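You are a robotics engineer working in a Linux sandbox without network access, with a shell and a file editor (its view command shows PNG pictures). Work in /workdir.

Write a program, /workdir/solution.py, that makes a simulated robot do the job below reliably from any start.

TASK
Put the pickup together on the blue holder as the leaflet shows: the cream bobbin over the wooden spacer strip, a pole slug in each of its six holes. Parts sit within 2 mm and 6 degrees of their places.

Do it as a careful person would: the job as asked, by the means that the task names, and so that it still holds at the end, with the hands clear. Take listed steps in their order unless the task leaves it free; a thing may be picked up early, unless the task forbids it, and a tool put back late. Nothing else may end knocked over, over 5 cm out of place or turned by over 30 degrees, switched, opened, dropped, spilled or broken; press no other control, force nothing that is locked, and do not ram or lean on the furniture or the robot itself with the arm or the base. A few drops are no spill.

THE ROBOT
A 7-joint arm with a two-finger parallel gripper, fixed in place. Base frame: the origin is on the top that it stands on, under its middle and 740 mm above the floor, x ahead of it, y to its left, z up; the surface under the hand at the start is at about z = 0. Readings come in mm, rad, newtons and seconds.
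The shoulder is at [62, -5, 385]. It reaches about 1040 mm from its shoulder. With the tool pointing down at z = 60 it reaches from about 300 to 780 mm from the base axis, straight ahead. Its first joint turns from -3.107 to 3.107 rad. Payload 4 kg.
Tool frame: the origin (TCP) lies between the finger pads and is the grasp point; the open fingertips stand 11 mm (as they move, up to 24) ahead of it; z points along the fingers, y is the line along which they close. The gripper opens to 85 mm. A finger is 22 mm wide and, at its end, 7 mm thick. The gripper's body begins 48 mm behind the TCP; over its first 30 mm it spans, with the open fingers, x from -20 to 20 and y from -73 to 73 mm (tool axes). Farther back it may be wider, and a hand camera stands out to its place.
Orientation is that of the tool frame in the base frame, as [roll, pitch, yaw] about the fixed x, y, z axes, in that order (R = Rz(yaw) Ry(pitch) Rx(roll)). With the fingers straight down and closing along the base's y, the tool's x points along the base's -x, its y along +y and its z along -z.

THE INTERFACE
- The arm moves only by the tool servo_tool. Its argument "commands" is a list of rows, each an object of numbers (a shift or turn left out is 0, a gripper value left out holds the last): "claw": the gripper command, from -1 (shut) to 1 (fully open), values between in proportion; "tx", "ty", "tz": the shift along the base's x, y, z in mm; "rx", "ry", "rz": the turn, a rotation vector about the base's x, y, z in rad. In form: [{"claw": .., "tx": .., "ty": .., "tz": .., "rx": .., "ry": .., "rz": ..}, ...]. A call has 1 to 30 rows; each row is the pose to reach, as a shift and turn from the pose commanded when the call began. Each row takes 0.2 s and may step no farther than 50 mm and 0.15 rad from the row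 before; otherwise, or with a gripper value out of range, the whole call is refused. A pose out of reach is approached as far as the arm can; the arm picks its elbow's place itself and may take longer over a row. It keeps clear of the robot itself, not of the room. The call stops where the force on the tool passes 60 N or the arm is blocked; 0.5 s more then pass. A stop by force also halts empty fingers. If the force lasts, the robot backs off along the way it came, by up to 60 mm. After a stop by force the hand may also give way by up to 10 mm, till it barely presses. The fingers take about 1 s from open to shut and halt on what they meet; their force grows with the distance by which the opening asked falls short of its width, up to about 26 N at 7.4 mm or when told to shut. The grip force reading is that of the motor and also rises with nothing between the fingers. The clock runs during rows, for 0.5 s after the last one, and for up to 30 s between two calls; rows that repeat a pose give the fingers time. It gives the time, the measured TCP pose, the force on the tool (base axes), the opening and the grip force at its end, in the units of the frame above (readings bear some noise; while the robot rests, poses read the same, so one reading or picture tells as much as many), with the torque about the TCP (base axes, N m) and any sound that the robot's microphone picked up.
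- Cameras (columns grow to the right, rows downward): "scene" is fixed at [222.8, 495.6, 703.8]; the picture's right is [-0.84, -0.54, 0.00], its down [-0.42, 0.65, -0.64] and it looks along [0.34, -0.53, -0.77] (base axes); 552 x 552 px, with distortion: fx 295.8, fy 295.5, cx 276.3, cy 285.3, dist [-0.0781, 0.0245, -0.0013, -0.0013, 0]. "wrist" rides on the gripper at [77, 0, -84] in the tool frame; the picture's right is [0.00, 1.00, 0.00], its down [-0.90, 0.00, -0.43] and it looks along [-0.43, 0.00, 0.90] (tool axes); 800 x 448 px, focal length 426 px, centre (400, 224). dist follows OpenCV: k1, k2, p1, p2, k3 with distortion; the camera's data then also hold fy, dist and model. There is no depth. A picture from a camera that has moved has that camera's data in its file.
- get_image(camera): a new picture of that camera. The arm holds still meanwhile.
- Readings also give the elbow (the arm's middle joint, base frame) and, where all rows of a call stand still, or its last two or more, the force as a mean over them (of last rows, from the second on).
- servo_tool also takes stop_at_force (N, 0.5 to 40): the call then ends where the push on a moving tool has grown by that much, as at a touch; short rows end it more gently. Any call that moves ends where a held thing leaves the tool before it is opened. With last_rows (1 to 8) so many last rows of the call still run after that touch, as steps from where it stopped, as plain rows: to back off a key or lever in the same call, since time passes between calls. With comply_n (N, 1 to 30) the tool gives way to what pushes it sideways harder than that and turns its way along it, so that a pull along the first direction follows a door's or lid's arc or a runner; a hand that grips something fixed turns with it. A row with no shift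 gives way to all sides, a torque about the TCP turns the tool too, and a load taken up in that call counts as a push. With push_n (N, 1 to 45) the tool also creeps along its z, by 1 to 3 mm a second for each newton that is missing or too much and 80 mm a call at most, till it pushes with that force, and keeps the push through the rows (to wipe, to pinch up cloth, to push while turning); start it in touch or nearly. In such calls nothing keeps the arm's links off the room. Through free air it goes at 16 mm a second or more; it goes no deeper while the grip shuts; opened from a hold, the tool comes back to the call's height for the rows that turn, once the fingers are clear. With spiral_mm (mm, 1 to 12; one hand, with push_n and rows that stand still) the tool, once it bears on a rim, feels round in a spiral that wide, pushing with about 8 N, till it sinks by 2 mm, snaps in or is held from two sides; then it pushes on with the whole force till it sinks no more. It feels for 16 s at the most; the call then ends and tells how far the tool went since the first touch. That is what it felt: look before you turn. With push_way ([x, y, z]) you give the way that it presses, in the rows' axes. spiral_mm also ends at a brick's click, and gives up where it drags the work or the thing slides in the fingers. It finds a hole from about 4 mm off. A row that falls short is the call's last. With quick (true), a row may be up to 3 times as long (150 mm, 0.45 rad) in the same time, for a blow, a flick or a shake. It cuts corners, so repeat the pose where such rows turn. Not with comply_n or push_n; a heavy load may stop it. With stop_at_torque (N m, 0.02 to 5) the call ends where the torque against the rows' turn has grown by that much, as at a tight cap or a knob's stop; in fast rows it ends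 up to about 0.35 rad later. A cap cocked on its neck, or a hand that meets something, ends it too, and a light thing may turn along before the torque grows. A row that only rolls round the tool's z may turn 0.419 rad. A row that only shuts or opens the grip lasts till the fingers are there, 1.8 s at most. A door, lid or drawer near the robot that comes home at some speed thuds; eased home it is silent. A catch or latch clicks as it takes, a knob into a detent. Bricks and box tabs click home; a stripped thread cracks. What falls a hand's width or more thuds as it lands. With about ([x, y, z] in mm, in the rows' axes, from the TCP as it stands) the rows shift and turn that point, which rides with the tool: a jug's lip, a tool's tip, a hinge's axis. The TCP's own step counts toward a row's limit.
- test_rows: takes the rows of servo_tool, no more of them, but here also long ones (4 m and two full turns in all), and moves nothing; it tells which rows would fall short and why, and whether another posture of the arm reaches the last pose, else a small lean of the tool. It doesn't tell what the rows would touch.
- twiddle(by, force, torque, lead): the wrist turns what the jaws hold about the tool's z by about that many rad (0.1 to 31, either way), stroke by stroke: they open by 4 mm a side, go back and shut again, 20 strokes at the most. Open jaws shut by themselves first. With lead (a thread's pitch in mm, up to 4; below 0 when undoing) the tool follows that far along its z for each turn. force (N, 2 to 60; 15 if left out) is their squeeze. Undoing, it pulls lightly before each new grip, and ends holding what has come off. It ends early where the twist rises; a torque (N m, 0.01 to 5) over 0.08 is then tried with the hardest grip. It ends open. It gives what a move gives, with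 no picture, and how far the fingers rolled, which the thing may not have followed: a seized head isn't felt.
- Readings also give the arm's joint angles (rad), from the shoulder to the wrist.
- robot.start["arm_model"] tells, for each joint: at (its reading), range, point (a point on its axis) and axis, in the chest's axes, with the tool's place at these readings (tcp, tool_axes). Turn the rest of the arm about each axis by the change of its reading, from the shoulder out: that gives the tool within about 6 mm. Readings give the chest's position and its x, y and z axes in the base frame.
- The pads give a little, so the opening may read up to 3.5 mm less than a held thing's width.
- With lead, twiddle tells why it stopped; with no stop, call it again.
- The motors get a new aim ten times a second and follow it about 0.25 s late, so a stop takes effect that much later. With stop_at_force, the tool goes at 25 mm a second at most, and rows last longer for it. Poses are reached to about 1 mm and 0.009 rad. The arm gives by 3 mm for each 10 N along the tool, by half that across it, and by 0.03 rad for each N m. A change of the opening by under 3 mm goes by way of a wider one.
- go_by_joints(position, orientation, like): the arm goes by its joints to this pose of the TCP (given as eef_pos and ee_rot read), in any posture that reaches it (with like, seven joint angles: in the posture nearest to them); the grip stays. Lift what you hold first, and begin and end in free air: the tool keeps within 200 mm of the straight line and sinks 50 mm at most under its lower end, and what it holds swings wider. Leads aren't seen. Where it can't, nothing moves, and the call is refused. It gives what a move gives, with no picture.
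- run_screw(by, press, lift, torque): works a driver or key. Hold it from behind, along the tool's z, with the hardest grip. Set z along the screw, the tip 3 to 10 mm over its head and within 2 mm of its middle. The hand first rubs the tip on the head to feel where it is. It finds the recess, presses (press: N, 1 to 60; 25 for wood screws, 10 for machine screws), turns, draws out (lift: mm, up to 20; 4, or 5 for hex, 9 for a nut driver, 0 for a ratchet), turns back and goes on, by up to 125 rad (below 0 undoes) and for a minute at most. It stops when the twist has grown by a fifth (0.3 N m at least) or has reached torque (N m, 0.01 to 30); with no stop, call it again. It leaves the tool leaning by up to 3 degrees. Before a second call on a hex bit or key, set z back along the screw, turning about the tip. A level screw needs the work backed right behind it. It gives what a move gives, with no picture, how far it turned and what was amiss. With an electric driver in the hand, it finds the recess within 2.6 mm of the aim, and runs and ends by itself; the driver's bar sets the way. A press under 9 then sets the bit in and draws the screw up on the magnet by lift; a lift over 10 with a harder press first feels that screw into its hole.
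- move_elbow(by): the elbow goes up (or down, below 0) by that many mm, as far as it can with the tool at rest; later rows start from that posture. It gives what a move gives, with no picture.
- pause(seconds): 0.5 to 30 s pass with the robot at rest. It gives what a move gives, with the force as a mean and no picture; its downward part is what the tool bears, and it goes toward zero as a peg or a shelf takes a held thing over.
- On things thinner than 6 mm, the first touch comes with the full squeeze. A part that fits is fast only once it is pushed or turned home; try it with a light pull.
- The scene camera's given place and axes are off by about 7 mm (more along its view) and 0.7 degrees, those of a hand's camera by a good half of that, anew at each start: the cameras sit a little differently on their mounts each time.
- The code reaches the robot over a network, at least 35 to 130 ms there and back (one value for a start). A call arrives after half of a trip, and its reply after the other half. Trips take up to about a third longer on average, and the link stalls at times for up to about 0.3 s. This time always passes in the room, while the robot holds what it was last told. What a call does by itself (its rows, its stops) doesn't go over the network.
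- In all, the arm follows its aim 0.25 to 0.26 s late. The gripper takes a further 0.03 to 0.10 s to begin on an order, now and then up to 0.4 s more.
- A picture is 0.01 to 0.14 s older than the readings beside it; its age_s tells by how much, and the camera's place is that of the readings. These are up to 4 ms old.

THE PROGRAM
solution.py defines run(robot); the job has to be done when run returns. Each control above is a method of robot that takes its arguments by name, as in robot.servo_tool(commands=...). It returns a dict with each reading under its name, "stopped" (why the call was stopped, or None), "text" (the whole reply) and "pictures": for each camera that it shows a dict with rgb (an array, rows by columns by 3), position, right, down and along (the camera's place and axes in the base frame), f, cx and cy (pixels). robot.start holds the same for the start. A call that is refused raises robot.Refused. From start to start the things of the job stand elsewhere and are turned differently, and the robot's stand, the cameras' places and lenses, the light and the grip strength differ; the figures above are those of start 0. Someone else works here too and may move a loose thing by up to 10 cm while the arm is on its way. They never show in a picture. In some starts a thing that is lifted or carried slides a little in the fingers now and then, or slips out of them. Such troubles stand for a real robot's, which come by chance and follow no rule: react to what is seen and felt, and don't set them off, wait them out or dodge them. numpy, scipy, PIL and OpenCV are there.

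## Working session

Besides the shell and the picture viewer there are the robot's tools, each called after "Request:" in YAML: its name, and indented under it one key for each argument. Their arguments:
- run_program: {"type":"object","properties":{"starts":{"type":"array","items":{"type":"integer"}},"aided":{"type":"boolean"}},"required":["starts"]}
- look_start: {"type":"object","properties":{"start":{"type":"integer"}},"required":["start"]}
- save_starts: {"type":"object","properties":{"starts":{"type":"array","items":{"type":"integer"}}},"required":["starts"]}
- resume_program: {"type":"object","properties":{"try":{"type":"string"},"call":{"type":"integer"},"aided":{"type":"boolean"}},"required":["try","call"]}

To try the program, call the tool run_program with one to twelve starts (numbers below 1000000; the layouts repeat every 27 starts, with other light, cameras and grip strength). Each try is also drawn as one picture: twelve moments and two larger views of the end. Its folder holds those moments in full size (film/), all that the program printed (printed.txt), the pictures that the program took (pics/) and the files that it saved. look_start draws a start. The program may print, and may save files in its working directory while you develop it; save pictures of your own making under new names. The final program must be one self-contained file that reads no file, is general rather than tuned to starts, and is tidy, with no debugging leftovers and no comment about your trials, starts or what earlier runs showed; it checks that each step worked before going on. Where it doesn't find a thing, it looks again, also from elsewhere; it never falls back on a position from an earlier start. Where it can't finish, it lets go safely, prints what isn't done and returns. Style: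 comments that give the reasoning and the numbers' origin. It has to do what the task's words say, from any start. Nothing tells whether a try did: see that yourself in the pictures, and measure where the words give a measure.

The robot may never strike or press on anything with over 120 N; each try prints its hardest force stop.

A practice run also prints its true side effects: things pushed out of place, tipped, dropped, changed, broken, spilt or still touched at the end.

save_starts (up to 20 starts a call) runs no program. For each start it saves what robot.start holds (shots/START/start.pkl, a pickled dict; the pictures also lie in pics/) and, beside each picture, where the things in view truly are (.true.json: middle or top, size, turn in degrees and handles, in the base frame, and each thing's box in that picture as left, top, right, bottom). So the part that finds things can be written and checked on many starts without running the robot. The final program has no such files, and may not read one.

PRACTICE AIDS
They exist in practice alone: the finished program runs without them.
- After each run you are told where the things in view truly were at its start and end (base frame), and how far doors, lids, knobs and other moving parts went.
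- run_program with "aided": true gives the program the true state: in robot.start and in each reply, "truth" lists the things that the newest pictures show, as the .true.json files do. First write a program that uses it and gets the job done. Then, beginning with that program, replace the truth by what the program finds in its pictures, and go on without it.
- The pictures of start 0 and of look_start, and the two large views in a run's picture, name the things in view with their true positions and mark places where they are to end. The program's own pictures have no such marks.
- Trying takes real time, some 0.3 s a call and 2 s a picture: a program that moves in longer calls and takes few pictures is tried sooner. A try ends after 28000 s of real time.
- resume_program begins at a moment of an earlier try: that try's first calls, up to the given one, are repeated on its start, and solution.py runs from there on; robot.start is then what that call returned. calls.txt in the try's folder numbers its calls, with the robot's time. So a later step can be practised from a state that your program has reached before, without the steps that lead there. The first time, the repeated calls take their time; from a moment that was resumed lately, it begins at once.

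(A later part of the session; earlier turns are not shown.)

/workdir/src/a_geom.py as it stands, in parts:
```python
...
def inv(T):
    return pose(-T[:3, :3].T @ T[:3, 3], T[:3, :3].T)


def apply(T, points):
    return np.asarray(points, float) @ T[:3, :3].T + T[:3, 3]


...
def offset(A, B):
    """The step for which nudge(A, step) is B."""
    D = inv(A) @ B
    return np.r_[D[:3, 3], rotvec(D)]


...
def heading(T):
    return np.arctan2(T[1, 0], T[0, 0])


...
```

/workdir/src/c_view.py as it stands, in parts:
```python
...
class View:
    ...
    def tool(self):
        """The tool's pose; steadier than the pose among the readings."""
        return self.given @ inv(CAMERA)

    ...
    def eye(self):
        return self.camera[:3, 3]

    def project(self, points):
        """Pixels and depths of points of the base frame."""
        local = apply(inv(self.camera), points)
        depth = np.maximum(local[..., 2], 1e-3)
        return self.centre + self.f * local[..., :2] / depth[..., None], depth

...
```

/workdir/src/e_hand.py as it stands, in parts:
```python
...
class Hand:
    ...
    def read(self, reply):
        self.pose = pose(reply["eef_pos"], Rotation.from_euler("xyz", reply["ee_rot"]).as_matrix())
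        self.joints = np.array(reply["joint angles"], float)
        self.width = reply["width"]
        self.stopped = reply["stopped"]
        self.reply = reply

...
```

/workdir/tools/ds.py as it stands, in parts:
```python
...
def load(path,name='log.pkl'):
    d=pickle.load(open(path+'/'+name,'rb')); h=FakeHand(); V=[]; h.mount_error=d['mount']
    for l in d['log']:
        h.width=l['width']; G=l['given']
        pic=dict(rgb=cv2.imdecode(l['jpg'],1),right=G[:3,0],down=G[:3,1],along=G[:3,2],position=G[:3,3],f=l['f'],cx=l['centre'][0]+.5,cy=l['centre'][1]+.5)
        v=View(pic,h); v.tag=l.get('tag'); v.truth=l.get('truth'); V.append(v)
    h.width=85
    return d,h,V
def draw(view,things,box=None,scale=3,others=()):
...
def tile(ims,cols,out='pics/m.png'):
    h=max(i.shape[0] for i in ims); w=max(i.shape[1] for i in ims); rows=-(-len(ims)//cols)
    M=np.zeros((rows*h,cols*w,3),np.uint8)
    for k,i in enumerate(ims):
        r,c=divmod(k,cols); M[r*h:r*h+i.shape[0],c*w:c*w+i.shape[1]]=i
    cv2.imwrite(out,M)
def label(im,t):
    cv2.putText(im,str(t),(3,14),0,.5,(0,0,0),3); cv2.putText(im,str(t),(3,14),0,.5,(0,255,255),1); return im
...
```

```bash
cd /workdir; cat runs/022_start0/out.txt | cut -c1-200
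```

```text
[('baseplate', np.float64(0.55)), ('black bobbin', np.float64(0.62)), ('cream bobbin', np.float64(0.61)), ('spacer strip', np.float64(0.6)), ('magnet', np.float64(0.82)), ('pole slug', np.float64(0.66
== baseplate call 58 t 66
  refit baseplate 0.55>0.67 moved [ 0.4 -0.3  0.4] lean 6.2
  plan cost 1.26 goal 0.0 w 37.8 open 46.8 tip [12.   0.   4.2] lift 0.0 lean 0
  hover 0.53
  down False [0.22 0.14 0.4 ]
  grip 38.2 for 37.8
  in hand 0.51 [ 0.11  0.07 -0.15] [ 0.1 -0.1 -0. ] | 0.55 [ 0.46  0.08 -1.17] [ 0.4 -1.1  0. ]
  base 0.85 [0.13 0.29 0.  ] [-0.   0.   0.1]
  in hand 0.50 [ 0.05  0.02 -0.11] [ 0.1 -0.2  0. ] | 0.53 [ 0.29  0.03 -0.7 ] [ 0.3 -0.8  0.1]
  base 0.74 [ 0.22 -0.2   0.  ] [-0.   0.   0.1]
  put [ 0.06 -0.03  8.  ] > [-0.02  0.02  0.46] True lift 0.0
== baseplate call 93 t 126
  refit baseplate 0.67>0.60 moved [-0.2 -0.1  0.6] lean 0.0
  sits? [ 0.12 -0.33  0.54] [-0.   0.   0.6]
== spacer strip call 101 t 132
  refit spacer strip 0.60>0.69 moved [0.3 0.4 0.7] lean 0.0
  sits? [-139.29   56.04  -17.09] [-0.   0.  -0.5]
  plan cost 1.12 goal 0.0 w 6.2 open 15.2 tip [ 0.  0. -1.] lift 1.6 lean 0
  hover 0.53
  down False [ 0.43 -0.21  0.76]
  grip 6.1 for 6.2
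  in hand 0.57 [-0.57 -0.04 -0.02] [ 0.  -0.1 -0.2] | 0.58 [-0.44 -0.03  0.21] [ 0.1 -0.5 -0.2]
  base 0.59 [ 0.21 -0.15  0.  ] [-0.   0.  -0.1]
  in hand 0.61 [-0.12  0.02 -0.04] [-0.  -0.1  0. ] | 0.62 [-0.06  0.02  0.04] [-0.1 -0.3  0. ]
  base 0.57 [ 0.12 -0.12  0.  ] [ 0.  -0.  -0.1]
  put [ 0.01 -0.14 13.92] > [-0.41 -0.24  1.33] True lift 1.6
== spacer strip call 133 t 169
  refit spacer strip 0.69>0.78 moved [0.2 0.2 0.7] lean 0.0
  sits? [0.02 0.15 0.67] [-0.   0.  -0.5]
== magnet call 140 t 175
  refit magnet 0.82>0.63 moved [ 0.  -0.3  1.1] lean 0.0
  sits? [ 153.91 -112.13  -33.69] [ -0.    0.  -15.9]
  plan cost 1.62 goal 0.0 w 12.0 open 18.0 tip [-8.  -0.   0.9] lift 3.7 lean 0
  hover 0.60
  down False [-0.21 -0.05  0.9 ]
  grip 12.2 for 12.0
  in hand 0.58 [ 0.28  0.33 -0.06] [ 0.  -0.1  0.3] | 0.65 [-0.1   0.3  -0.07] [-0.  -1.3  0.3]
  base 0.63 [ 0.11 -0.45  0.  ] [ 0.  -0.  -0.4]
  in hand 0.50 [-0.07 -0.11 -0.06] [ 0.  -0.1 -0.5] | 0.54 [-0.27 -0.12 -0.02] [ 0.1 -1.1 -0.6]
  base 0.56 [ 0.15 -0.06  0.  ] [-0.  -0.  -0.3]
  put [-0.14  0.75  5.55] > [0.43 0.45 3.57] True lift 3.7
== magnet call 177 t 203
  refit magnet 0.63>0.80 moved [-0.2  0.3 -0. ] lean 2.5
  sits? [ 0.26 -0.79 -0.02] [-2.5  0.2 -0.5]
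== black bobbin call 184 t 209
  refit black bobbin 0.62>0.66 moved [ 0.3 -0.2  1. ] lean 0.0
  sits? [100.61  94.8  -28.95] [-0.   0.   5.1]
  plan cost 0.56 goal 0.0 w 18.5 open 27.5 tip [ 0. -0.  1.] lift 0.0 lean 0
  hover 0.60
  down False [0.38 0.75 0.73]
  grip 18.3 for 18.5
  in hand 0.63 [-0.07  0.04 -0.25] [0.  0.3 0.1] | 0.70 [ 0.88 -0.   -1.37] [-0.  -0.2  0.2]
  base 0.62 [ 0.16 -0.14 -0.  ] [ 0.  -0.  -0.2]
  in hand 0.63 [ 0.12 -0.01 -0.16] [0.  0.1 0. ] | 0.68 [ 0.99 -0.06 -1.17] [-0.  -0.6  0.1]
  base 0.59 [ 0.06 -0.07 -0.  ] [-0.  -0.  -0.2]
  put [-0.74  0.11  7.49] > [-0.26  0.53  0.15] True lift 0.0
== black bobbin call 222 t 238
  refit black bobbin 0.66>0.65 moved [-0.3  0.2 -0.4] lean 0.0
  sits? [ 0.22 -0.05 -0.37] [-0.   0.   0.1]
== cream bobbin call 229 t 243
  refit cream bobbin 0.61>0.63 moved [0.4 0.1 0.5] lean 180.0
  plan cost 1.04 goal 0.0 w 70.9 open 79.9 tip [ 0. -0.  8.] lift 0.0 lean 0
  hover 0.23
  down False [ 0.04  0.45 -0.  ]
  grip 71.9 for 70.9
  in hand 0.75 [-0.05 -1.06 -0.12] [ 0.   0.1 -0. ] | 0.75 [-0.07 -0.96 -0.24] [-0.1  0.2  0. ]
  base 0.59 [-0.16  0.49  0.  ] [-0.  -0.   0.1]
  in hand 0.75 [-0.02 -0.   -0.05] [ 0.1 -0.  -0. ] | 0.75 [-0.01  0.06 -0.13] [ 0.3 -0.2 -0.1]
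  base 0.61 [-0.18  0.4   0.  ] [-0. -0.  0.]
  put [ 0.3 -0.5  9. ] > [ 0.7  -0.37  0.09] True lift 0.0
== cream bobbin call 261 t 272
  refit cream bobbin 0.63>0.51 moved [ 0.1  0.8 -0.3] lean 180.0
  sits? [-0.82 -0.59  0.31] [-0.   0.  -0.1]
== pole slug call 268 t 278
  refit pole slug 0.66>0.52 moved [ 0.1 -0.4  0.9] lean 0.0
  sits? [228.21 -31.53 -29.31] [   0.     0.  -135.5]
  plan cost 1.76 goal 0.0 w 4.8 open 13.8 tip [-6.  -0.   6.6] lift 6.1 lean 0
  hover 0.43
  down False [ 0.22  0.23 -0.06]
  grip 4.8 for 4.8
  in hand 0.51 [-0.43  0.02  0.02] [-0.   0.1  0. ] | 0.52 [-0.37  0.01  0.16] [-0.3  0.3  0. ]
  base 0.74 [0.56 0.1  0.  ] [-0.  0.  0.]
  in hand 0.51 [-0.07  0.01 -0.  ] [-0.   0.2  0. ] | 0.52 [-0.09 -0.   -0.01] [-0.2  0.3  0. ]
  base 0.76 [0.8  0.17 0.  ] [-0.  0. -0.]
  put [-0.02 -0.05 14.71] > [ 0.11 -0.56  5.09] False lift 6.1
== pole slug call 296 t 305
  refit pole slug 0.52>0.72 moved [-0.1  0.2  0.1] lean 0.0
  sits? [0.47 0.24 0.12] [  -0.    -0.  -135.5]
== pole slug call 303 t 311
  refit pole slug 0.66>0.59 moved [-0.4  0.  -0. ] lean 0.0
  sits? [164.32 -85.45 -29.45] [  -0.     0.  -135.5]
  plan cost 1.30 goal 0.0 w 4.8 open 13.8 tip [-6.   0.   6.6] lift 6.1 lean 0
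  hover 0.72
  down False [ 0.31 -0.14 -0.45]
  grip 5.0 for 4.8
  in hand 0.49 [-0.03 -0.02 -0.01] [0.  0.2 0. ] | 0.46 [-0.07 -0.02 -0.04] [0.3 0.3 0. ]
  base 0.62 [1.02 0.28 0.  ] [-0.   0.  -0.1]
  in hand 0.50 [ 0.02 -0.01 -0.01] [-0.   0.2  0. ] | 0.49 [-0.58  0.04 -1.21] [-0.9 -0.   0. ]
  base 0.71 [0.85 0.38 0.  ] [-0.   0.   0.3]
  put [ 0.04 -0.39 12.61] > [-0.18 -0.69  4.62] False lift 6.1
== pole slug call 335 t 341
  refit pole slug 0.59>0.66 moved [ 0.1  0.  -0.5] lean 0.0
  sits? [ 0.42  0.97 -0.47] [  -0.     0.  -135.5]
== pole slug call 342 t 348
  refit pole slug 0.60>0.54 moved [-0.1 -0.1  0.1] lean 0.0
  sits? [ 12.06 125.44 -38.27] [   0.     0.  -135.5]
  plan cost 1.30 goal 0.0 w 4.8 open 13.8 tip [ 6.  -0.   6.6] lift 6.1 lean 0
  hover 0.50
  down False [-0.38 -0.76  0.88]
  grip 4.9 for 4.8
  in hand 0.52 [0.35 0.   0.01] [ 0.  -0.1 -0. ] | 0.52 [0.31 0.   0.12] [ 0.1 -0.2 -0. ]
  base 0.26 [0.29 0.34 0.  ] [-0.  -0.  -0.1]
  in hand 0.48 [ 0.04  0.03 -0.  ] [-0.  -0.2 -0. ] | 0.49 [ 0.53 -0.05 -1.24] [ 0.7 -0.   0. ]
  base 0.29 [0.32 0.35 0.  ] [-0.  0.  0.]
  put [-0.51 -0.11 13.67] > [-0.34 -0.23  4.58] False lift 6.1
== pole slug call 375 t 374
  refit pole slug 0.54>0.64 moved [-0.4  0.7  0.3] lean 0.0
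  sits? [0.19 1.5  0.23] [  -0.     0.  -135.5]
pole slug: no way was found to take the pole slug
== pole slug call 382 t 380
  refit pole slug 0.64>0.63 moved [-0.1 -0.1  0.2] lean 0.0
  sits? [0.15 1.64 0.42] [   0.     0.  -135.5]
  plan cost 3.20 goal 0.0 w 4.8 open 13.8 tip [ 6.   0.  12.1] lift 0.6 lean 0
  hover 0.56
  down False [ 0.42 -0.27  0.1 ]
  grip 0.0 for 4.8
pole slug: the fingers didn't get the pole slug
== pole slug call 398 t 397
  refit pole slug 0.59>0.62 moved [-0.2  0.5 -0.6] lean 0.0
  sits? [-86.34 -55.4  -29.58] [   0.    -0.  -135.5]
  plan cost 1.30 goal 0.0 w 4.8 open 13.8 tip [6.  0.  6.6] lift 6.1 lean 0
  hover 0.47
  down False [0.1  0.35 0.02]
  grip 4.9 for 4.8
  in hand 0.36 [0.14 0.01 0.01] [0.  0.2 0. ] | 0.37 [0.09 0.01 0.05] [ 0.2  0.6 -0. ]
  base 0.45 [0.43 0.62 0.  ] [-0.   0.  -0.2]
  in hand 0.47 [ 0.13 -0.05  0.  ] [ 0.  -0.1 -0. ] | 0.51 [ 0.09 -0.09 -5.92] [-0.1 -0.3  0. ]
  base 0.40 [0.58 0.37 0.  ] [-0.  -0.  -0.2]
  put [-0.18 -0.59 13.05] > [ 0.39 -0.7  12.96] True lift 6.1
  in hand 0.49 [-0.17 -0.02 -0.01] [0.  0.2 0. ] | 0.57 [-0.24  0.02 -0.12] [0.1 0.8 0. ]
  base 0.43 [0.63 0.37 0.  ] [-0.  -0.  -0.3]
  put [-0.22  0.31 12.96] > [ 0.19 -0.01 12.64] True lift 6.1
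  spiral [-1.73 -4.41  7.84] clock: 452.0
eef_pos: [603.1, -63.3, 77.4]
ee_rot: [3.141, -0.008, -0.785]
wrist_force: [0.8, -4.0, 6.2]
mean force: [-0.65, -0.35, 5.78]
ft_torque: [-0.12, -0.05, -0.03]
width: 4.9
gripper_force: 22.9
joint angles: [0.194, 1.011, 0.548, 1.506, -0.651, 0.805, -0.183]
elbow: [412.2, 63.7, 607.3]
join
  in hand 0.50 [0.96 0.03 0.04] [-0.   0.6  0. ] | 0.49 [0.62 0.04 0.41] [-0.7  1.  -0. ]
  base 0.39 [-0.31  0.22 -0.  ] [-0.  0.  0.]
  put [ 0.19 -0.02 12.24] > [ 0.91 -0.61  9.84] True lift 6.1
  spiral [2.4  1.61 7.44] clock: 473.5
eef_pos: [608.7, -58.9, 76.9]
ee_rot: [-3.138, -0.004, -0.778]
wrist_force: [-2.5, -0.9, 6.7]
mean force: [-0.3, -0.61, 5.93]
ft_torque: [-0.06, 0.02, -0.02]
width: 4.9
gripper_force: 22.9
joint angles: [0.182, 1.014, 0.522, 1.482, -0.623, 0.81, -0.206]
elbow: [414.3, 55.2, 604.7]
joint
  in hand 0.29 [0.13 0.03 0.01] [-0.  0. -0.] | 0.33 [0.1  0.03 0.07] [-0.5  0.  -0. ]
  base 0.38 [ 0.02 -0.21 -0.  ] [0. 0. 0.]
  put [ 0.02 -0.05 10.04] > [ 1.46 -0.49  8.19] True lift 6.1
  spiral [4.23 1.83 7.35] clock: 497.0
eef_pos: [610.9, -58.1, 76.9]
ee_rot: [-3.141, -0.002, -0.801]
wrist_force: [-3.6, 0.7, 6.4]
mean force: [-0.29, -0.35, 6.04]
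ft_torque: [0.03, 0.07, 0.0]
width: 4.9
gripper_force: 23.3
joint angles: [0.173, 1.014, 0.504, 1.47, -0.6, 0.813, -0.251]
elbow: [415.1, 56.6, 603.1]
joints all
== pole slug call 476 t 500
  refit pole slug 0.62>0.43 moved [ 0.4 -0.5  3.8] lean 0.0
  sits? [-1.82 -4.92  3.88] [   0.     0.  -135.5]
  plan cost 1.92 goal 0.0 w 4.8 open 13.8 tip [ 6.   0.  10.6] lift 2.1 lean 0
  hover 0.45
  down False [0.04 0.29 0.35]
  grip 0.0 for 4.8
pole slug: the fingers didn't get the pole slug
== pole slug call 499 t 517
  refit pole slug 0.56>0.64 moved [-0.3 -0.4  0.9] lean 0.0
  sits? [-77.82 153.73 -37.48] [   0.    -0.  -135.5]
  plan cost 1.30 goal 0.0 w 4.8 open 13.8 tip [ 6.  -0.   6.6] lift 6.1 lean 0
  hover 0.44
  down False [0.05 0.59 0.35]
  grip 4.5 for 4.8
  in hand 0.43 [ 0.4  -0.01  0.02] [-0.   0.4  0. ] | 0.47 [ 0.28 -0.01  0.21] [-0.1  0.7  0. ]
  base 0.33 [ 0.07 -0.33 -0.  ] [ 0.   0.  -0.1]
  in hand 0.61 [ 0.02 -0.03  0.  ] [0.  0.3 0. ] | 0.62 [-0.01 -0.03  0.01] [0.  0.4 0. ]
  base 0.35 [-0.07 -0.28  0.  ] [ 0.  -0.  -0.1]
  put [ 0.25 -1.01 14.22] > [ 1.52 -0.96 13.86] True lift 6.1
  in hand 0.61 [ 0.08 -0.01  0.01] [-0.   0.5  0. ] | 0.63 [-0.   -0.02  0.06] [-0.   0.9  0. ]
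  base 0.33 [ 0.08 -0.15 -0.  ] [ 0.  -0.  -0.1]
  put [ 0.87 -0.24 13.98] > [ 1.18 -0.38 13.77] True lift 6.1
  spiral [ 4.76  0.92 11.11] clock: 565.0
eef_pos: [611.1, -58.8, 80.7]
ee_rot: [3.14, 0.005, -0.787]
wrist_force: [-1.4, 2.6, 8.4]
mean force: [-0.19, -0.5, 5.87]
ft_torque: [0.02, 0.01, 0.01]
width: 4.2
gripper_force: 22.5
joint angles: [0.148, 1.002, 0.464, 1.459, -0.546, 0.817, -0.274]
elbow: [412.4, 45.2, 608.7]
joints all
  in hand 0.27 [0.29 0.06 0.01] [-0. -0. -0.] | 0.44 [ 0.45  0.   -1.21] [-0.1  0.7  0. ]
  base 0.65 [ 0.78 -0.32  0.  ] [ 0.   0.  -0.2]
  put [-0.25  0.2  10.99] > [ 0.13  0.04 11.  ] True lift 6.1
  spiral [-0.49 -2.96  8.31] clock: 587.7
eef_pos: [606.0, -62.6, 79.2]
ee_rot: [-3.141, 0.002, -0.796]
wrist_force: [0.8, -0.3, 6.8]
mean force: [0.02, -0.87, 5.91]
ft_torque: [0.0, -0.06, 0.0]
width: 4.7
gripper_force: 22.8
joint angles: [0.134, 0.993, 0.449, 1.482, -0.536, 0.792, -0.279]
elbow: [411.8, 44.3, 611.2]
joints al
  in hand 0.41 [ 0.71 -0.01  0.04] [ 0.   0.5 -0. ] | 0.41 [ 0.46 -0.    0.36] [-0.   0.7 -0. ]
  base 0.36 [-0.26 -0.09 -0.  ] [ 0.  -0.  -0.1]
  put [ 0.32  0.06 11.24] > [0.87 0.18 8.33] True lift 6.1
  spiral [-0.84 -1.04  7.68] clock: 611.5
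eef_pos: [607.1, -62.2, 78.3]
ee_rot: [3.141, -0.005, -0.77]
wrist_force: [0.9, -1.4, 5.2]
mean force: [-0.83, -0.37, 5.92]
ft_torque: [-0.05, -0.04, 0.01]
width: 4.7
gripper_force: 22.8
joint angles: [0.124, 0.99, 0.422, 1.485, -0.508, 0.773, -0.274]
elbow: [408.3, 37.9, 613.7]
joints 
== pole slug call 579 t 615
  refit pole slug 0.64>0.47 moved [-0.4 -0.6  1.8] lean 0.0
  sits? [-2.33  0.5   2.  ] [   0.    -0.  -135.5]
  plan cost 2.76 goal 0.0 w 4.8 open 13.8 tip [-6.   0.  11.6] lift 1.1 lean 0
  hover 0.42
  down False [ 0.95 -0.36 -0.01]
  grip 4.7 for 4.8
  in hand 0.11 [ 0.07 -0.03 -0.01] [0.  0.2 0. ] | 0.35 [-0.06  0.09 -5.93] [-0.3 -0.6 -0. ]
  base 0.31 [-0.09 -0.39 -0.  ] [ 0. -0.  0.]
  in hand 0.16 [-0.14 -0.05  0.  ] [ 0. -0. -0.] | 0.22 [-0.1  -0.    0.04] [-0.6  0.1  0. ]
  base 0.38 [-0.21 -0.43 -0.  ] [ 0.  -0.   0.1]
  put [ 0.39  0.01 14.04] > [-0.07  0.51 -1.62] False lift 1.1
== pole slug call 618 t 645
  refit pole slug 0.47>0.63 moved [-1.3 -0.  -0.5] lean 0.0
  sits? [ 1.64 -0.58 -0.54] [  -0.    -0.  -135.5]
pole slug: no way was found to take the pole slug
== pole slug call 625 t 651
  refit pole slug 0.63>0.61 moved [0.2 1.  0.8] lean 0.0
  sits? [ 2.24 -1.4   0.28] [  -0.     0.  -135.5]
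pole slug: no way was found to take the pole slug
== pole slug call 631 t 655
  refit pole slug 0.61>0.58 moved [-0.2 -0.6  0.4] lean 0.0
  sits? [ 1.96 -0.82  0.66] [  -0.     0.  -135.5]
  plan cost 3.13 goal 0.0 w 4.8 open 13.8 tip [ 6.   0.  12.1] lift 0.6 lean 0
  hover 0.59
  down True [ 0.43 -0.13 -2.86]
pole slug: the fingers met something beside the pole slug
== pole slug call 645 t 667
  refit pole slug 0.58>0.64 moved [-0.   0.3 -0.6] lean 0.0
  sits? [ 2.15 -0.98  0.06] [  -0.     0.  -135.5]
pole slug: no way was found to take the pole slug
== pole slug call 652 t 672
  refit pole slug 0.64>0.63 moved [ 0.1 -0.2  0.5] lean 0.0
  sits? [ 1.98 -0.92  0.59] [  -0.     0.  -135.5]
  plan cost 3.36 goal 0.0 w 4.8 open 10.8 tip [ 6.   0.  12.1] lift 0.6 lean 0
  hover 0.51
  down True [-0.06  0.21 -3.68]
pole slug: the fingers met something beside the pole slug
Traceback (most recent call last):
  File "solution.py", line 1928, in run
    job.build(); print('DONE')
    ~~~~~~~~~^^
  File "solution.py", line 1893, in build
    self.fit_in(SLUG, cream, pose([x, 0, 0]))
    ~~~~~~~~~~~^^^^^^^^^^^^^^^^^^^^^^^^^^^^^^
  File "solution.py", line 1855, in fit_in
    raise Setback(f"the {kind.name} couldn't be put in")
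<run_path>.Setback: the pole slug couldn't be put in
```

```bash
cd /workdir; tail -n 110 runs/022_start30/out.txt | cut -c1-200; ls runs/022_start30
```

```text
  down False [ 0.14 -0.11  0.67]
  grip 4.5 for 4.8
  in hand 0.39 [-0.11 -0.02  0.01] [ 0.  -0.5 -0. ] | 0.61 [-0.53 -0.15 -5.77] [ 0.4  0.6 -0. ]
  base 0.78 [ 0.2  -0.09  0.  ] [ 0.  -0.   0.1]
  in hand 0.27 [ 0.14 -0.03 -0.01] [ 0. -0.  0.] | 0.53 [ 0.05 -0.03 -3.02] [-0.2  0.  -0. ]
  base 0.75 [ 0.22 -0.06  0.  ] [ 0. -0.  0.]
  put [-0.34 -0.33 11.92] > [-0.13 -0.02  3.71] False lift 6.1
== pole slug call 330 t 339
  refit pole slug 0.61>0.71 moved [-0.2 -0.1 -1. ] lean 0.0
  sits? [ 0.56  0.04 -1.05] [  -0.    -0.  -179.8]
== pole slug call 337 t 345
  refit pole slug 0.69>0.63 moved [ 0.5 -0.4  0.7] lean 0.0
  sits? [  82.19 -121.65  -38.48] [   0.     0.  -179.8]
  plan cost 1.31 goal 0.0 w 4.8 open 13.8 tip [-6.   0.   6.6] lift 6.1 lean 0
  hover 0.52
  down False [-0.56  0.39  0.05]
  grip 4.7 for 4.8
  in hand 0.48 [ 0.15  0.02 -0.02] [-0.   0.3  0. ] | 0.50 [ 0.05  0.01 -0.12] [-0.3  0.4  0. ]
  base 0.82 [ 0.21 -0.3   0.  ] [ 0. -0.  0.]
  in hand 0.55 [-0.04  0.02 -0.  ] [-0.   0.1  0. ] | 0.56 [-0.58 -0.01 -1.23] [ 0.1 -0.2  0. ]
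  base 0.79 [-0.03 -0.1   0.  ] [ 0. -0. -0.]
  put [ 0.54  0.3  12.86] > [0.45 0.16 4.85] False lift 6.1
== pole slug call 379 t 381
  refit pole slug 0.63>0.55 moved [-0.3 -0.4 -0.7] lean 0.0
  sits? [-0.22  0.18 -0.72] [  -0.     0.  -179.8]
== pole slug call 386 t 387
  refit pole slug 0.69>0.56 moved [ 0.  -0.1  0.3] lean 0.0
  sits? [148.26  -0.49 -29.24] [   0.     0.  -179.8]
  plan cost 1.30 goal 0.0 w 4.8 open 13.8 tip [-6.   0.   6.6] lift 6.1 lean 0
  hover 0.45
  down False [ 0.05 -0.15  0.18]
  grip 4.4 for 4.8
  in hand 0.36 [-0.1 -0.  -0. ] [ 0.   0.3 -0. ] | 0.44 [-0.13  0.03  0.03] [-0.4  0.7 -0. ]
  base 0.75 [0.65 0.65 0.  ] [-0.  -0.   0.2]
  in hand 0.42 [-0.02  0.02 -0.01] [ 0.   0.4 -0. ] | 0.45 [-0.46  0.01 -1.32] [ 0.1  0.  -0. ]
  base 0.53 [0.49 0.64 0.  ] [-0.   0.  -0.2]
  put [-0.08  0.37 13.16] > [0.15 0.58 5.32] False lift 6.1
== pole slug call 420 t 417
  refit pole slug 0.56>0.64 moved [-0.  -0.8  0.1] lean 0.0
  sits? [0.62 1.06 0.1 ] [  -0.    -0.  -179.8]
== pole slug call 427 t 422
  refit pole slug 0.64>0.64 moved [ 0.1 -0.1 -0. ] lean 0.0
  sits? [-64.87  46.87 -29.82] [   0.    -0.  -179.8]
  plan cost 1.30 goal 0.0 w 4.8 open 13.8 tip [-6.  -0.   6.6] lift 6.1 lean 0
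  hover 0.39
  down False [0.39 0.26 0.25]
  grip 4.7 for 4.8
  in hand 0.46 [-0.26  0.    0.01] [-0.   0.1  0. ] | 0.50 [-0.7  -0.03 -1.12] [ 0.3 -0.4  0. ]
  base 0.70 [0.63 0.8  0.  ] [-0.   0.   0.3]
  in hand 0.48 [ 0.04  0.03 -0.01] [-0.   0.1  0. ] | 0.58 [-0.51 -0.02 -1.25] [ 0.2 -0.3  0. ]
  base 0.26 [0.16 0.2  0.  ] [ 0.   0.  -0.1]
  put [ 0.18 -0.06 13.04] > [ 0.51  0.04 11.51] True lift 6.1
  in hand 0.53 [-0.07  0.12  0.  ] [-0.  0.  0.] | 0.56 [-0.08  0.09 -0.  ] [-1.1  0.1  0. ]
  base 0.43 [0.52 0.46 0.  ] [-0.   0.  -0.1]
  put [ 0.1  -0.75 13.24] > [ 0.31 -0.02  5.32] True lift 6.1
== pole slug call 472 t 454
  refit pole slug 0.64>0.63 moved [-0.1  0.1 -0.5] lean 0.0
  sits? [ 0.45  0.43 -0.52] [  -0.     0.  -179.8]
== pole slug call 479 t 459
  refit pole slug 0.61>0.49 moved [0.1 0.1 0.8] lean 0.0
  sits? [  5.91  85.34 -37.86] [   0.     0.  -179.8]
  plan cost 1.54 goal 0.0 w 4.8 open 13.8 tip [-6.  -0.   9.6] lift 3.1 lean 0
  hover 0.73
  down False [0.28 0.65 0.08]
  grip 0.0 for 4.8
pole slug: the fingers didn't get the pole slug
== pole slug call 505 t 479
  refit pole slug 0.62>0.49 moved [ 0.6  0.3 -0.3] lean 90.0
pole slug: no way was found to take the pole slug
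== pole slug call 515 t 491
  refit pole slug 0.49>0.45 moved [0.3 0.1 0.1] lean 90.0
pole slug: no way was found to take the pole slug
== pole slug call 521 t 497
  refit pole slug 0.45>0.46 moved [-0.1  0.2 -0.1] lean 90.0
pole slug: no way was found to take the pole slug
== pole slug call 527 t 504
  refit pole slug 0.46>0.63 moved [ 0.1 -0.2  0.2] lean 90.0
pole slug: no way was found to take the pole slug
== pole slug call 533 t 512
  refit pole slug 0.63>0.50 moved [-0.5 -0.1 -0.1] lean 90.0
pole slug: no way was found to take the pole slug
== pole slug call 539 t 518
  refit pole slug 0.50>0.44 moved [ 0.5  0.2 -0.1] lean 90.0
pole slug: no way was found to take the pole slug
== pole slug call 545 t 525
  refit pole slug 0.44>0.56 moved [0.2 0.1 0.1] lean 90.0
pole slug: no way was found to take the pole slug
== pole slug call 551 t 531
  refit pole slug 0.56>0.54 moved [-0.4 -0.4  0.1] lean 90.0
pole slug: no way was found to take the pole slug
== pole slug call 560 t 543
  refit pole slug 0.54>0.55 moved [ 0.6  0.1 -0.5] lean 90.0
pole slug: no way was found to take the pole slug
== pole slug call 566 t 549
  refit pole slug 0.55>0.42 moved [-0.5  0.1  0.3] lean 90.0
pole slug: no way was found to take the pole slug
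== pole slug call 572 t 555
  refit pole slug 0.42>0.40 moved [-0.   0.1  0.3] lean 90.0
pole slug: no way was found to take the pole slug
Traceback (most recent call last):
  File "solution.py", line 1928, in run
    job.build(); print('DONE')
    ~~~~~~~~~^^
  File "solution.py", line 1893, in build
    self.fit_in(SLUG, cream, pose([x, 0, 0]))
    ~~~~~~~~~~~^^^^^^^^^^^^^^^^^^^^^^^^^^^^^^
  File "solution.py", line 1855, in fit_in
    raise Setback(f"the {kind.name} couldn't be put in")
<run_path>.Setback: the pole slug couldn't be put in

calls.txt
film
film.png
log.pkl
out.txt
pics
printed.txt
solution.py
```

```bash
cd /workdir; cat tools/lib.py; sed -n 270,300p runs/022_start0/calls.txt | cut -c1-220; cat > /tmp/a.py <<'E'
exec(open('/workdir/tools/ds.py').read())
d,h,V=load('runs/022_start0')
print([(i,v.tag,round(v.width,1)) for i,v in enumerate(V) if v.tag>265 and v.tag<440])
E
python3 /tmp/a.py
```

```text
import glob
def source(upto='z'):
    return ''.join(open(f).read() for f in sorted(glob.glob('/workdir/src/*.py')) if f.split('/')[-1][0]<=upto)
270 280.0 s get_image
271 281.0 s servo_tool
272 281.0 s get_image
273 282.4 s servo_tool
274 282.4 s get_image
275 285.2 s servo_tool
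276 287.4 s servo_tool
277 287.4 s get_image
278 288.2 s servo_tool
279 288.3 s get_image
280 290.1 s servo_tool
281 290.1 s get_image
282 291.3 s servo_tool
283 291.3 s get_image
284 292.3 s servo_tool
285 296.8 s servo_tool
286 296.9 s get_image
287 297.8 s servo_tool
288 297.8 s get_image
289 298.6 s servo_tool
290 298.7 s get_image
291 299.4 s servo_tool
292 299.5 s get_image
293 302.1 s servo_tool
294 302.1 s get_image
295 303.4 s servo_tool
296 304.8 s servo_tool
297 306.5 s servo_tool
298 307.7 s servo_tool
299 307.7 s get_image
300 309.4 s servo_tool
[(114, 266, 85.5), (115, 268, 85.5), (116, 270, 85.5), (117, 272, 85.5), (118, 274, 85.5), (119, 277, 13.4), (120, 279, 13.4), (121, 281, 13.4), (122, 283, 4.8), (123, 286, 4.8), (124, 288, 4.8), (125, 290, 4.8), (126, 292, 4.8), (127, 294, 4.8), (128, 299, 85.3), (129, 301, 85.3), (130, 303, 85.3), (131, 305, 85.3), (132, 307, 85.3), (133, 309, 85.3), (134, 312, 13.8), (135, 314, 13.8), (136, 316, 13.8), (137, 318, 5.0), (138, 321, 5.0), (139, 323, 5.0), (140, 325, 5.0), (141, 327, 5.0), (142, 329, 5.0), (143, 331, 5.0), (144, 333, 5.0), (145, 338, 85.1), (146, 340, 85.1), (147, 342, 85.1), (148, 344, 85.1), (149, 346, 85.1), (150, 348, 85.1), (151, 352, 14.0), (152, 354, 14.0), (153, 356, 14.0), (154, 358, 4.9), (155, 361, 4.9), (156, 363, 4.9), (157, 365, 4.9), (158, 367, 4.9), (159, 369, 4.9), (160, 371, 4.9), (161, 373, 4.9), (162, 378, 85.2), (163, 380, 85.2), (164, 382, 85.2), (165, 384, 85.2), (166, 386, 85.2), (167, 388, 85.2), (168, 391, 13.9), (169, 393, 13.9), (170, 395, 0.0), (171, 401, 84.7), (172, 403, 84.7), (173, 405, 84.7), (174, 411, 13.3), (175, 413, 13.3), (176, 415, 13.3), (177, 417, 13.3), (178, 419, 13.3), (179, 421, 13.3), (180, 423, 4.9), (181, 426, 4.9), (182, 428, 4.9), (183, 430, 4.9), (184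, 432, 4.9), (185, 434, 4.9), (186, 436, 4.9), (187, 438, 4.9)]
```

```bash
cd /workdir; cat > /tmp/a.py <<'E'
exec(open('/workdir/tools/ds.py').read())
d,h,V=load('runs/022_start0')
ims=[]
for i in (124,140,156,160,182,184):
    v=V[i]; c=v.project(apply(v.tool,[0,0,28]))[0]
    ims.append(label(draw(v,[],(c,(220,160)),2),f'{i} {v.tag}'))
tile(ims,3)
print([ (t['name'],t['centre']) for t in V[184].truth])
print(V[184].truth[0])
E
python3 /tmp/a.py
```

```text
[('pickup baseplate', [612.0, -53.0, 36.0]), ('bar magnet', [612.0, -53.0, 37.0]), ('spacer strip', [604.0, -61.0, 37.0]), ('black bobbin', [619.0, -46.0, 45.0]), ('cream bobbin', [605.0, -60.0, 45.0]), ('pole slug', [609.0, -64.0, 45.0]), ('pole slug', [623.0, -78.0, 45.0]), ('pole slug', [616.0, -71.0, 45.0]), ('pole slug', [626.0, 25.0, 16.0]), ('pole slug', [610.0, -63.0, 61.0])]
{'name': 'pickup baseplate', 'centre': [612.0, -53.0, 36.0], 'size': [95.0, 38.0, 22.0], 'yaw': 135.0, 'tilt': 0, 'foot_top_z': [25.0, 47.0]}
```

View /workdir/pics/m.png

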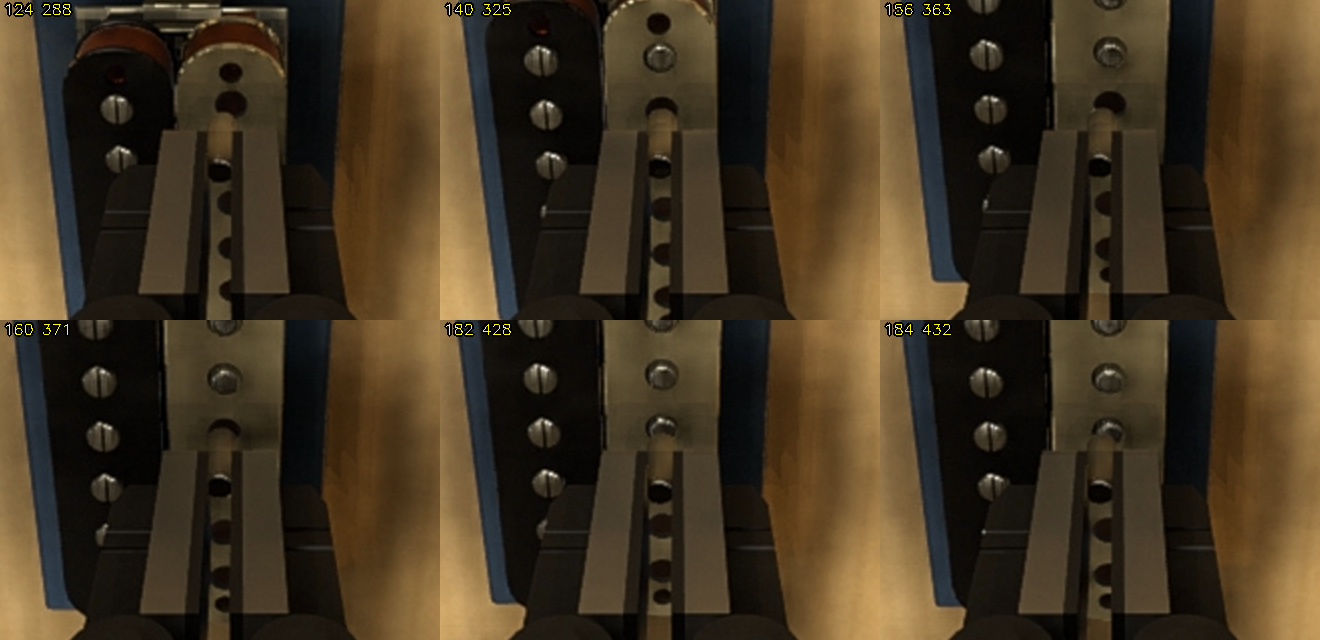

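```bash
cd /workdir; cat > /tmp/a.py <<'E'
exec(open('/workdir/tools/ds.py').read())
d,h,V=load('runs/022_start30')
for i,v in enumerate(V):
    if v.width<60 and v.width>0.5 and v.tag>60:
        L=[(np.linalg.norm(apply(inv(v.tool),t['centre'])-[0,0,22]),t) for t in v.truth]
        if not L: continue
        dd,t=min(L,key=lambda a:a[0])
        if v.tag>290 and v.width<6: print(i,v.tag,round(v.width,1),t['name'],apply(inv(v.tool),t['centre']).round(1),t['tilt'],round(v.tool[2,3],1))
v=V[-1]; print([(t['name'],t['centre'],t['tilt'],t['yaw']) for t in v.truth], [apply(inv(d['holder']),t['centre']) for t in v.truth])
ims=[]
for i in range(len(V)):
    v=V[i]
    if 478<v.tag<512:
        c=v.project(np.array([505,296,5.]))[0]
        ims.append(label(draw(v,[],(c,(160,120)),2),f'{i} {v.tag}'))
tile(ims,4)
E
python3 /tmp/a.py
```

```text
132 313 4.5 pole slug [ 5.5  0.5 24. ] 0 31.0
133 316 4.5 pole slug [ 5.8  0.5 24. ] 0 95.0
134 318 4.5 pole slug [ 6.   0.5 24.6] 1 91.6
135 320 4.5 pole slug [ 5.7 -0.2 23.7] 1 91.6
136 322 4.5 pole slug [ 5.9 -0.1 24.5] 1 90.5
137 324 4.5 pole slug [ 5.4  0.4 24.6] 1 89.6
138 326 4.5 pole slug [ 5.9  0.1 23.7] 1 89.7
139 328 4.5 pole slug [ 5.7  0.4 24.5] 1 81.5
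152 362 4.7 pole slug [ 6.9 -0.  24.1] 0 31.1
153 365 4.7 pole slug [ 6.6  0.4 24. ] 0 94.0
154 367 4.7 pole slug [ 6.2 -0.2 24.7] 0 85.7
155 369 4.7 pole slug [ 6.3  0.1 24.4] 0 84.4
156 371 4.7 pole slug [ 6.1  0.4 24.7] 0 83.6
157 373 4.7 pole slug [ 6.6 -0.3 24.8] 0 83.7
158 375 4.7 pole slug [ 6.9  0.6 24.5] 0 82.5
159 377 4.7 pole slug [ 7.   0.5 24.5] 0 74.4
169 403 4.4 pole slug [ 5.6  0.5 24.1] 1 40.1
170 406 4.4 pole slug [ 6.3  0.6 24. ] 1 93.0
171 408 4.4 pole slug [ 5.4 -0.  24.2] 0 85.1
172 410 4.4 pole slug [ 5.1  0.5 24.7] 0 85.7
173 412 4.4 pole slug [ 5.8  0.2 24.8] 0 83.7
174 414 4.4 pole slug [ 5.6  0.5 24.7] 0 83.6
175 416 4.4 pole slug [ 5.4  0.8 24.5] 0 82.4
176 418 4.4 pole slug [ 6.1 -0.  24.6] 0 74.6
186 443 4.7 pole slug [ 5.6 -0.  23.4] 1 39.4
187 446 4.7 pole slug [ 6.2  0.6 23.5] 0 93.5
188 448 4.7 pole slug [ 5.5  0.6 23.8] 0 86.8
189 450 4.7 pole slug [ 6.1  0.  23.4] 0 85.4
190 452 4.7 pole slug [ 6.3  0.5 23.6] 0 84.5
191 454 4.7 pole slug [ 6.3 -0.2 23.1] 0 83.1
192 456 4.7 pole slug [ 6.3 -0.  23.3] 0 82.3
193 458 4.7 pole slug [ 6.   0.  23.7] 0 80.7
194 460 4.7 pole slug [ 6.3  0.8 23.1] 0 86.1
195 462 4.7 pole slug [ 5.7  0.1 23.6] 0 84.6
196 464 4.7 pole slug [ 5.6  0.7 23.6] 0 83.6
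197 466 4.7 pole slug [ 5.1  0.  23.4] 0 83.4
198 468 4.7 pole slug [ 5.7 -0.1 23.5] 0 82.4
199 470 4.7 pole slug [ 5.5  0.6 23.6] 0 74.5
[('pickup baseplate', [520.0, 395.0, 36.0], 0, -180.0), ('bar magnet', [521.0, 394.0, 37.0], 0, 1.0), ('spacer strip', [521.0, 385.0, 37.0], 0, -180.0), ('black bobbin', [521.0, 405.0, 45.0], 0, 0.0), ('cream bobbin', [521.0, 385.0, 45.0], 0, -180.0), ('pole slug', [505.0, 296.0, 2.0], 90, -133.0), ('pole slug', [516.0, 385.0, 45.0], 0, 3.0)] [array([-0.12,  0.46, 27.32]), array([-1.12,  1.46, 28.32]), array([-1.11, 10.46, 28.32]), array([-1.13, -9.54, 36.32]), array([-1.11, 10.46, 36.32]), array([14.95, 99.44, -6.68]), array([ 3.89, 10.45, 36.32])]
```

View /workdir/pics/m.png

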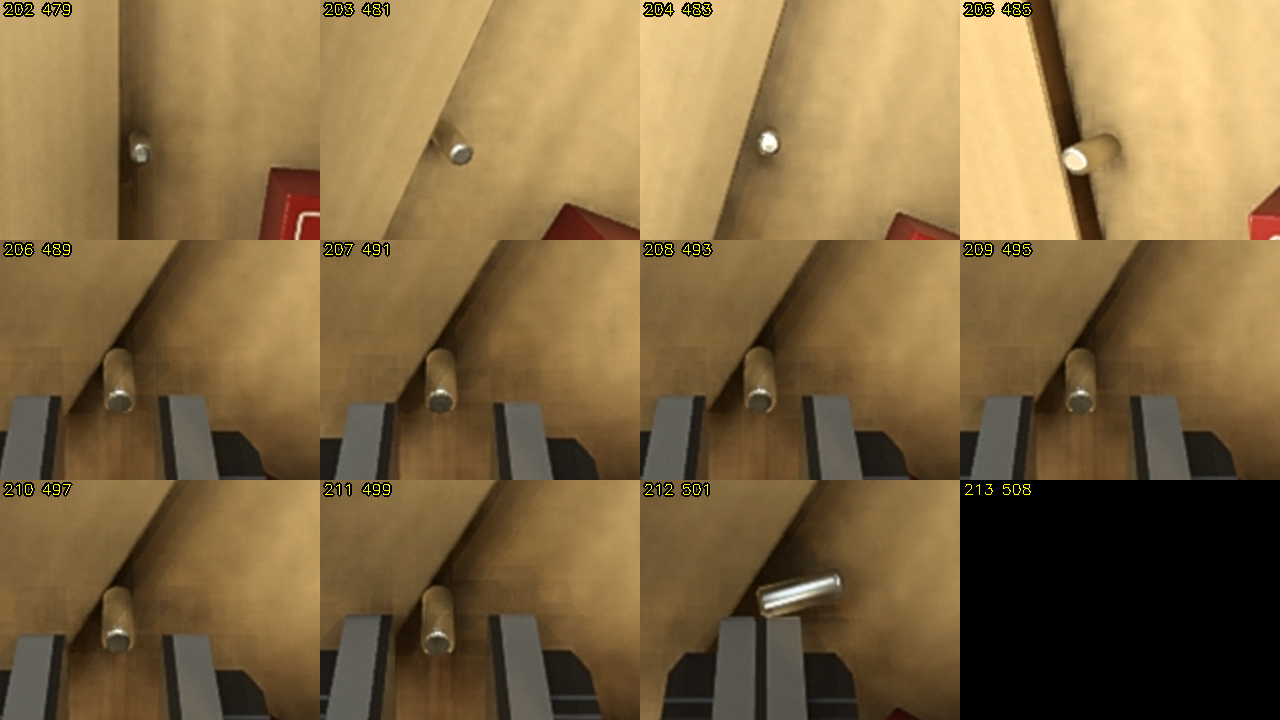

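```bash
cd /workdir; cat > /tmp/a.py <<'E'
exec(open('/workdir/tools/ds.py').read())
d,h,V=load('runs/022_start30')
print(d['holder'][:3,3],offset(np.eye(4),d['mount']))
for i in range(202,216):
    v=V[i]
    L=[(np.linalg.norm(np.array(t['centre'][:2])-[505,296]),t) for t in v.truth]
    if L:
        dd,t=min(L,key=lambda a:a[0]); print(i,v.tag,round(v.width,1),t['centre'],t['tilt'],apply(inv(v.tool),t['centre']).round(1),v.tool[:3,3].round(2), apply(inv(d['holder']),t['centre']).round(1), apply(inv(d['holder']),v.tool[:3,3]).round(1),np.degrees(heading(inv(d['holder'])@v.tool)).round())
E
python3 /tmp/a.py; sed -n 486,505p runs/022_start30/calls.txt
```

```text
[519.88 395.46   8.68] [ 0.26 -1.18  1.35  0.   -0.   -0.  ]
202 479 85.2 [500.0, 300.0, 7.0] 0 [ 26.8   9.3 107.5] [473.54 309.58 114.58] [19.9 95.4 -1.7] [ 46.4  85.8 105.9] 180.0
203 481 85.2 [500.0, 300.0, 7.0] 0 [17.9 54.8 70.8] [466.61 346.97  77.81] [19.9 95.4 -1.7] [53.3 48.5 69.1] -163.0
204 483 85.2 [500.0, 300.0, 7.0] 0 [37.2  4.3 88.6] [453.1  289.76  90.39] [19.9 95.4 -1.7] [ 66.9 105.6  81.7] -163.0
205 485 85.2 [500.0, 300.0, 7.0] 0 [ 44.8 -76.5  68.8] [455.58 223.38  75.87] [19.9 95.4 -1.7] [ 64.4 172.   67.2] -180.0
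206 489 13.6 [500.0, 300.0, 7.0] 0 [ 4.7  2.3 35. ] [494.77 299.67  41.99] [19.9 95.4 -1.7] [25.2 95.8 33.3] -150.0
207 491 13.6 [500.0, 300.0, 7.0] 0 [ 5.7 -0.2 35.4] [495.06 297.02  42.4 ] [19.9 95.4 -1.7] [24.9 98.4 33.7] -150.0
208 493 13.6 [500.0, 300.0, 7.0] 0 [ 5.3  1.6 34. ] [494.54 298.8   41.02] [19.9 95.4 -1.7] [25.4 96.6 32.3] -150.0
209 495 13.6 [500.0, 300.0, 7.0] 0 [ 5.2  0.4 34.1] [495.23 297.74  41.11] [19.9 95.4 -1.7] [24.7 97.7 32.4] -150.0
210 497 13.6 [500.0, 300.0, 7.0] 0 [ 6.1  1.5 32.4] [493.96 298.26  39.43] [19.9 95.4 -1.7] [26.  97.2 30.7] -150.0
211 499 13.6 [500.0, 300.0, 7.0] 0 [ 5.3  0.2 27.7] [495.29 297.61  34.66] [19.9 95.4 -1.7] [24.7 97.8 26. ] -150.0
212 501 0.0 [505.0, 296.0, 2.0] 90 [ 7.7  6.2 32.7] [495.2  297.61  34.65] [15.  99.4 -6.7] [24.7 97.8 26. ] -150.0
213 508 85.3 [521.0, 385.0, 37.0] 0 [ 23.8 179.5  43.9] [373.57 489.64  81.91] [-1.1 10.5 28.3] [146.2 -94.3  73.2] -133.0
214 513 85.3 [505.0, 296.0, 2.0] 90 [-35.5 170.9  86.4] [396.93 430.56  92.22] [15.  99.4 -6.7] [122.9 -35.2  83.5] -133.0
215 515 85.3 [505.0, 296.0, 2.0] 90 [ 26.8 111.2  79.8] [426.18 379.22  81.53] [15.  99.4 -6.7] [93.7 16.2 72.8] -150.0
486 464.9 s servo_tool
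487 466.6 s servo_tool
488 468.8 s servo_tool
489 468.8 s get_image
490 469.6 s servo_tool
491 469.6 s get_image
492 470.4 s servo_tool
493 470.4 s get_image
494 471.1 s servo_tool
495 471.2 s get_image
496 471.9 s servo_tool
497 472.0 s get_image
498 472.9 s servo_tool
499 473.0 s get_image
500 474.1 s servo_tool
501 474.2 s get_image
502 475.1 s servo_tool
503 476.5 s servo_tool
504 477.8 s servo_tool
505 478.6 s servo_tool
```

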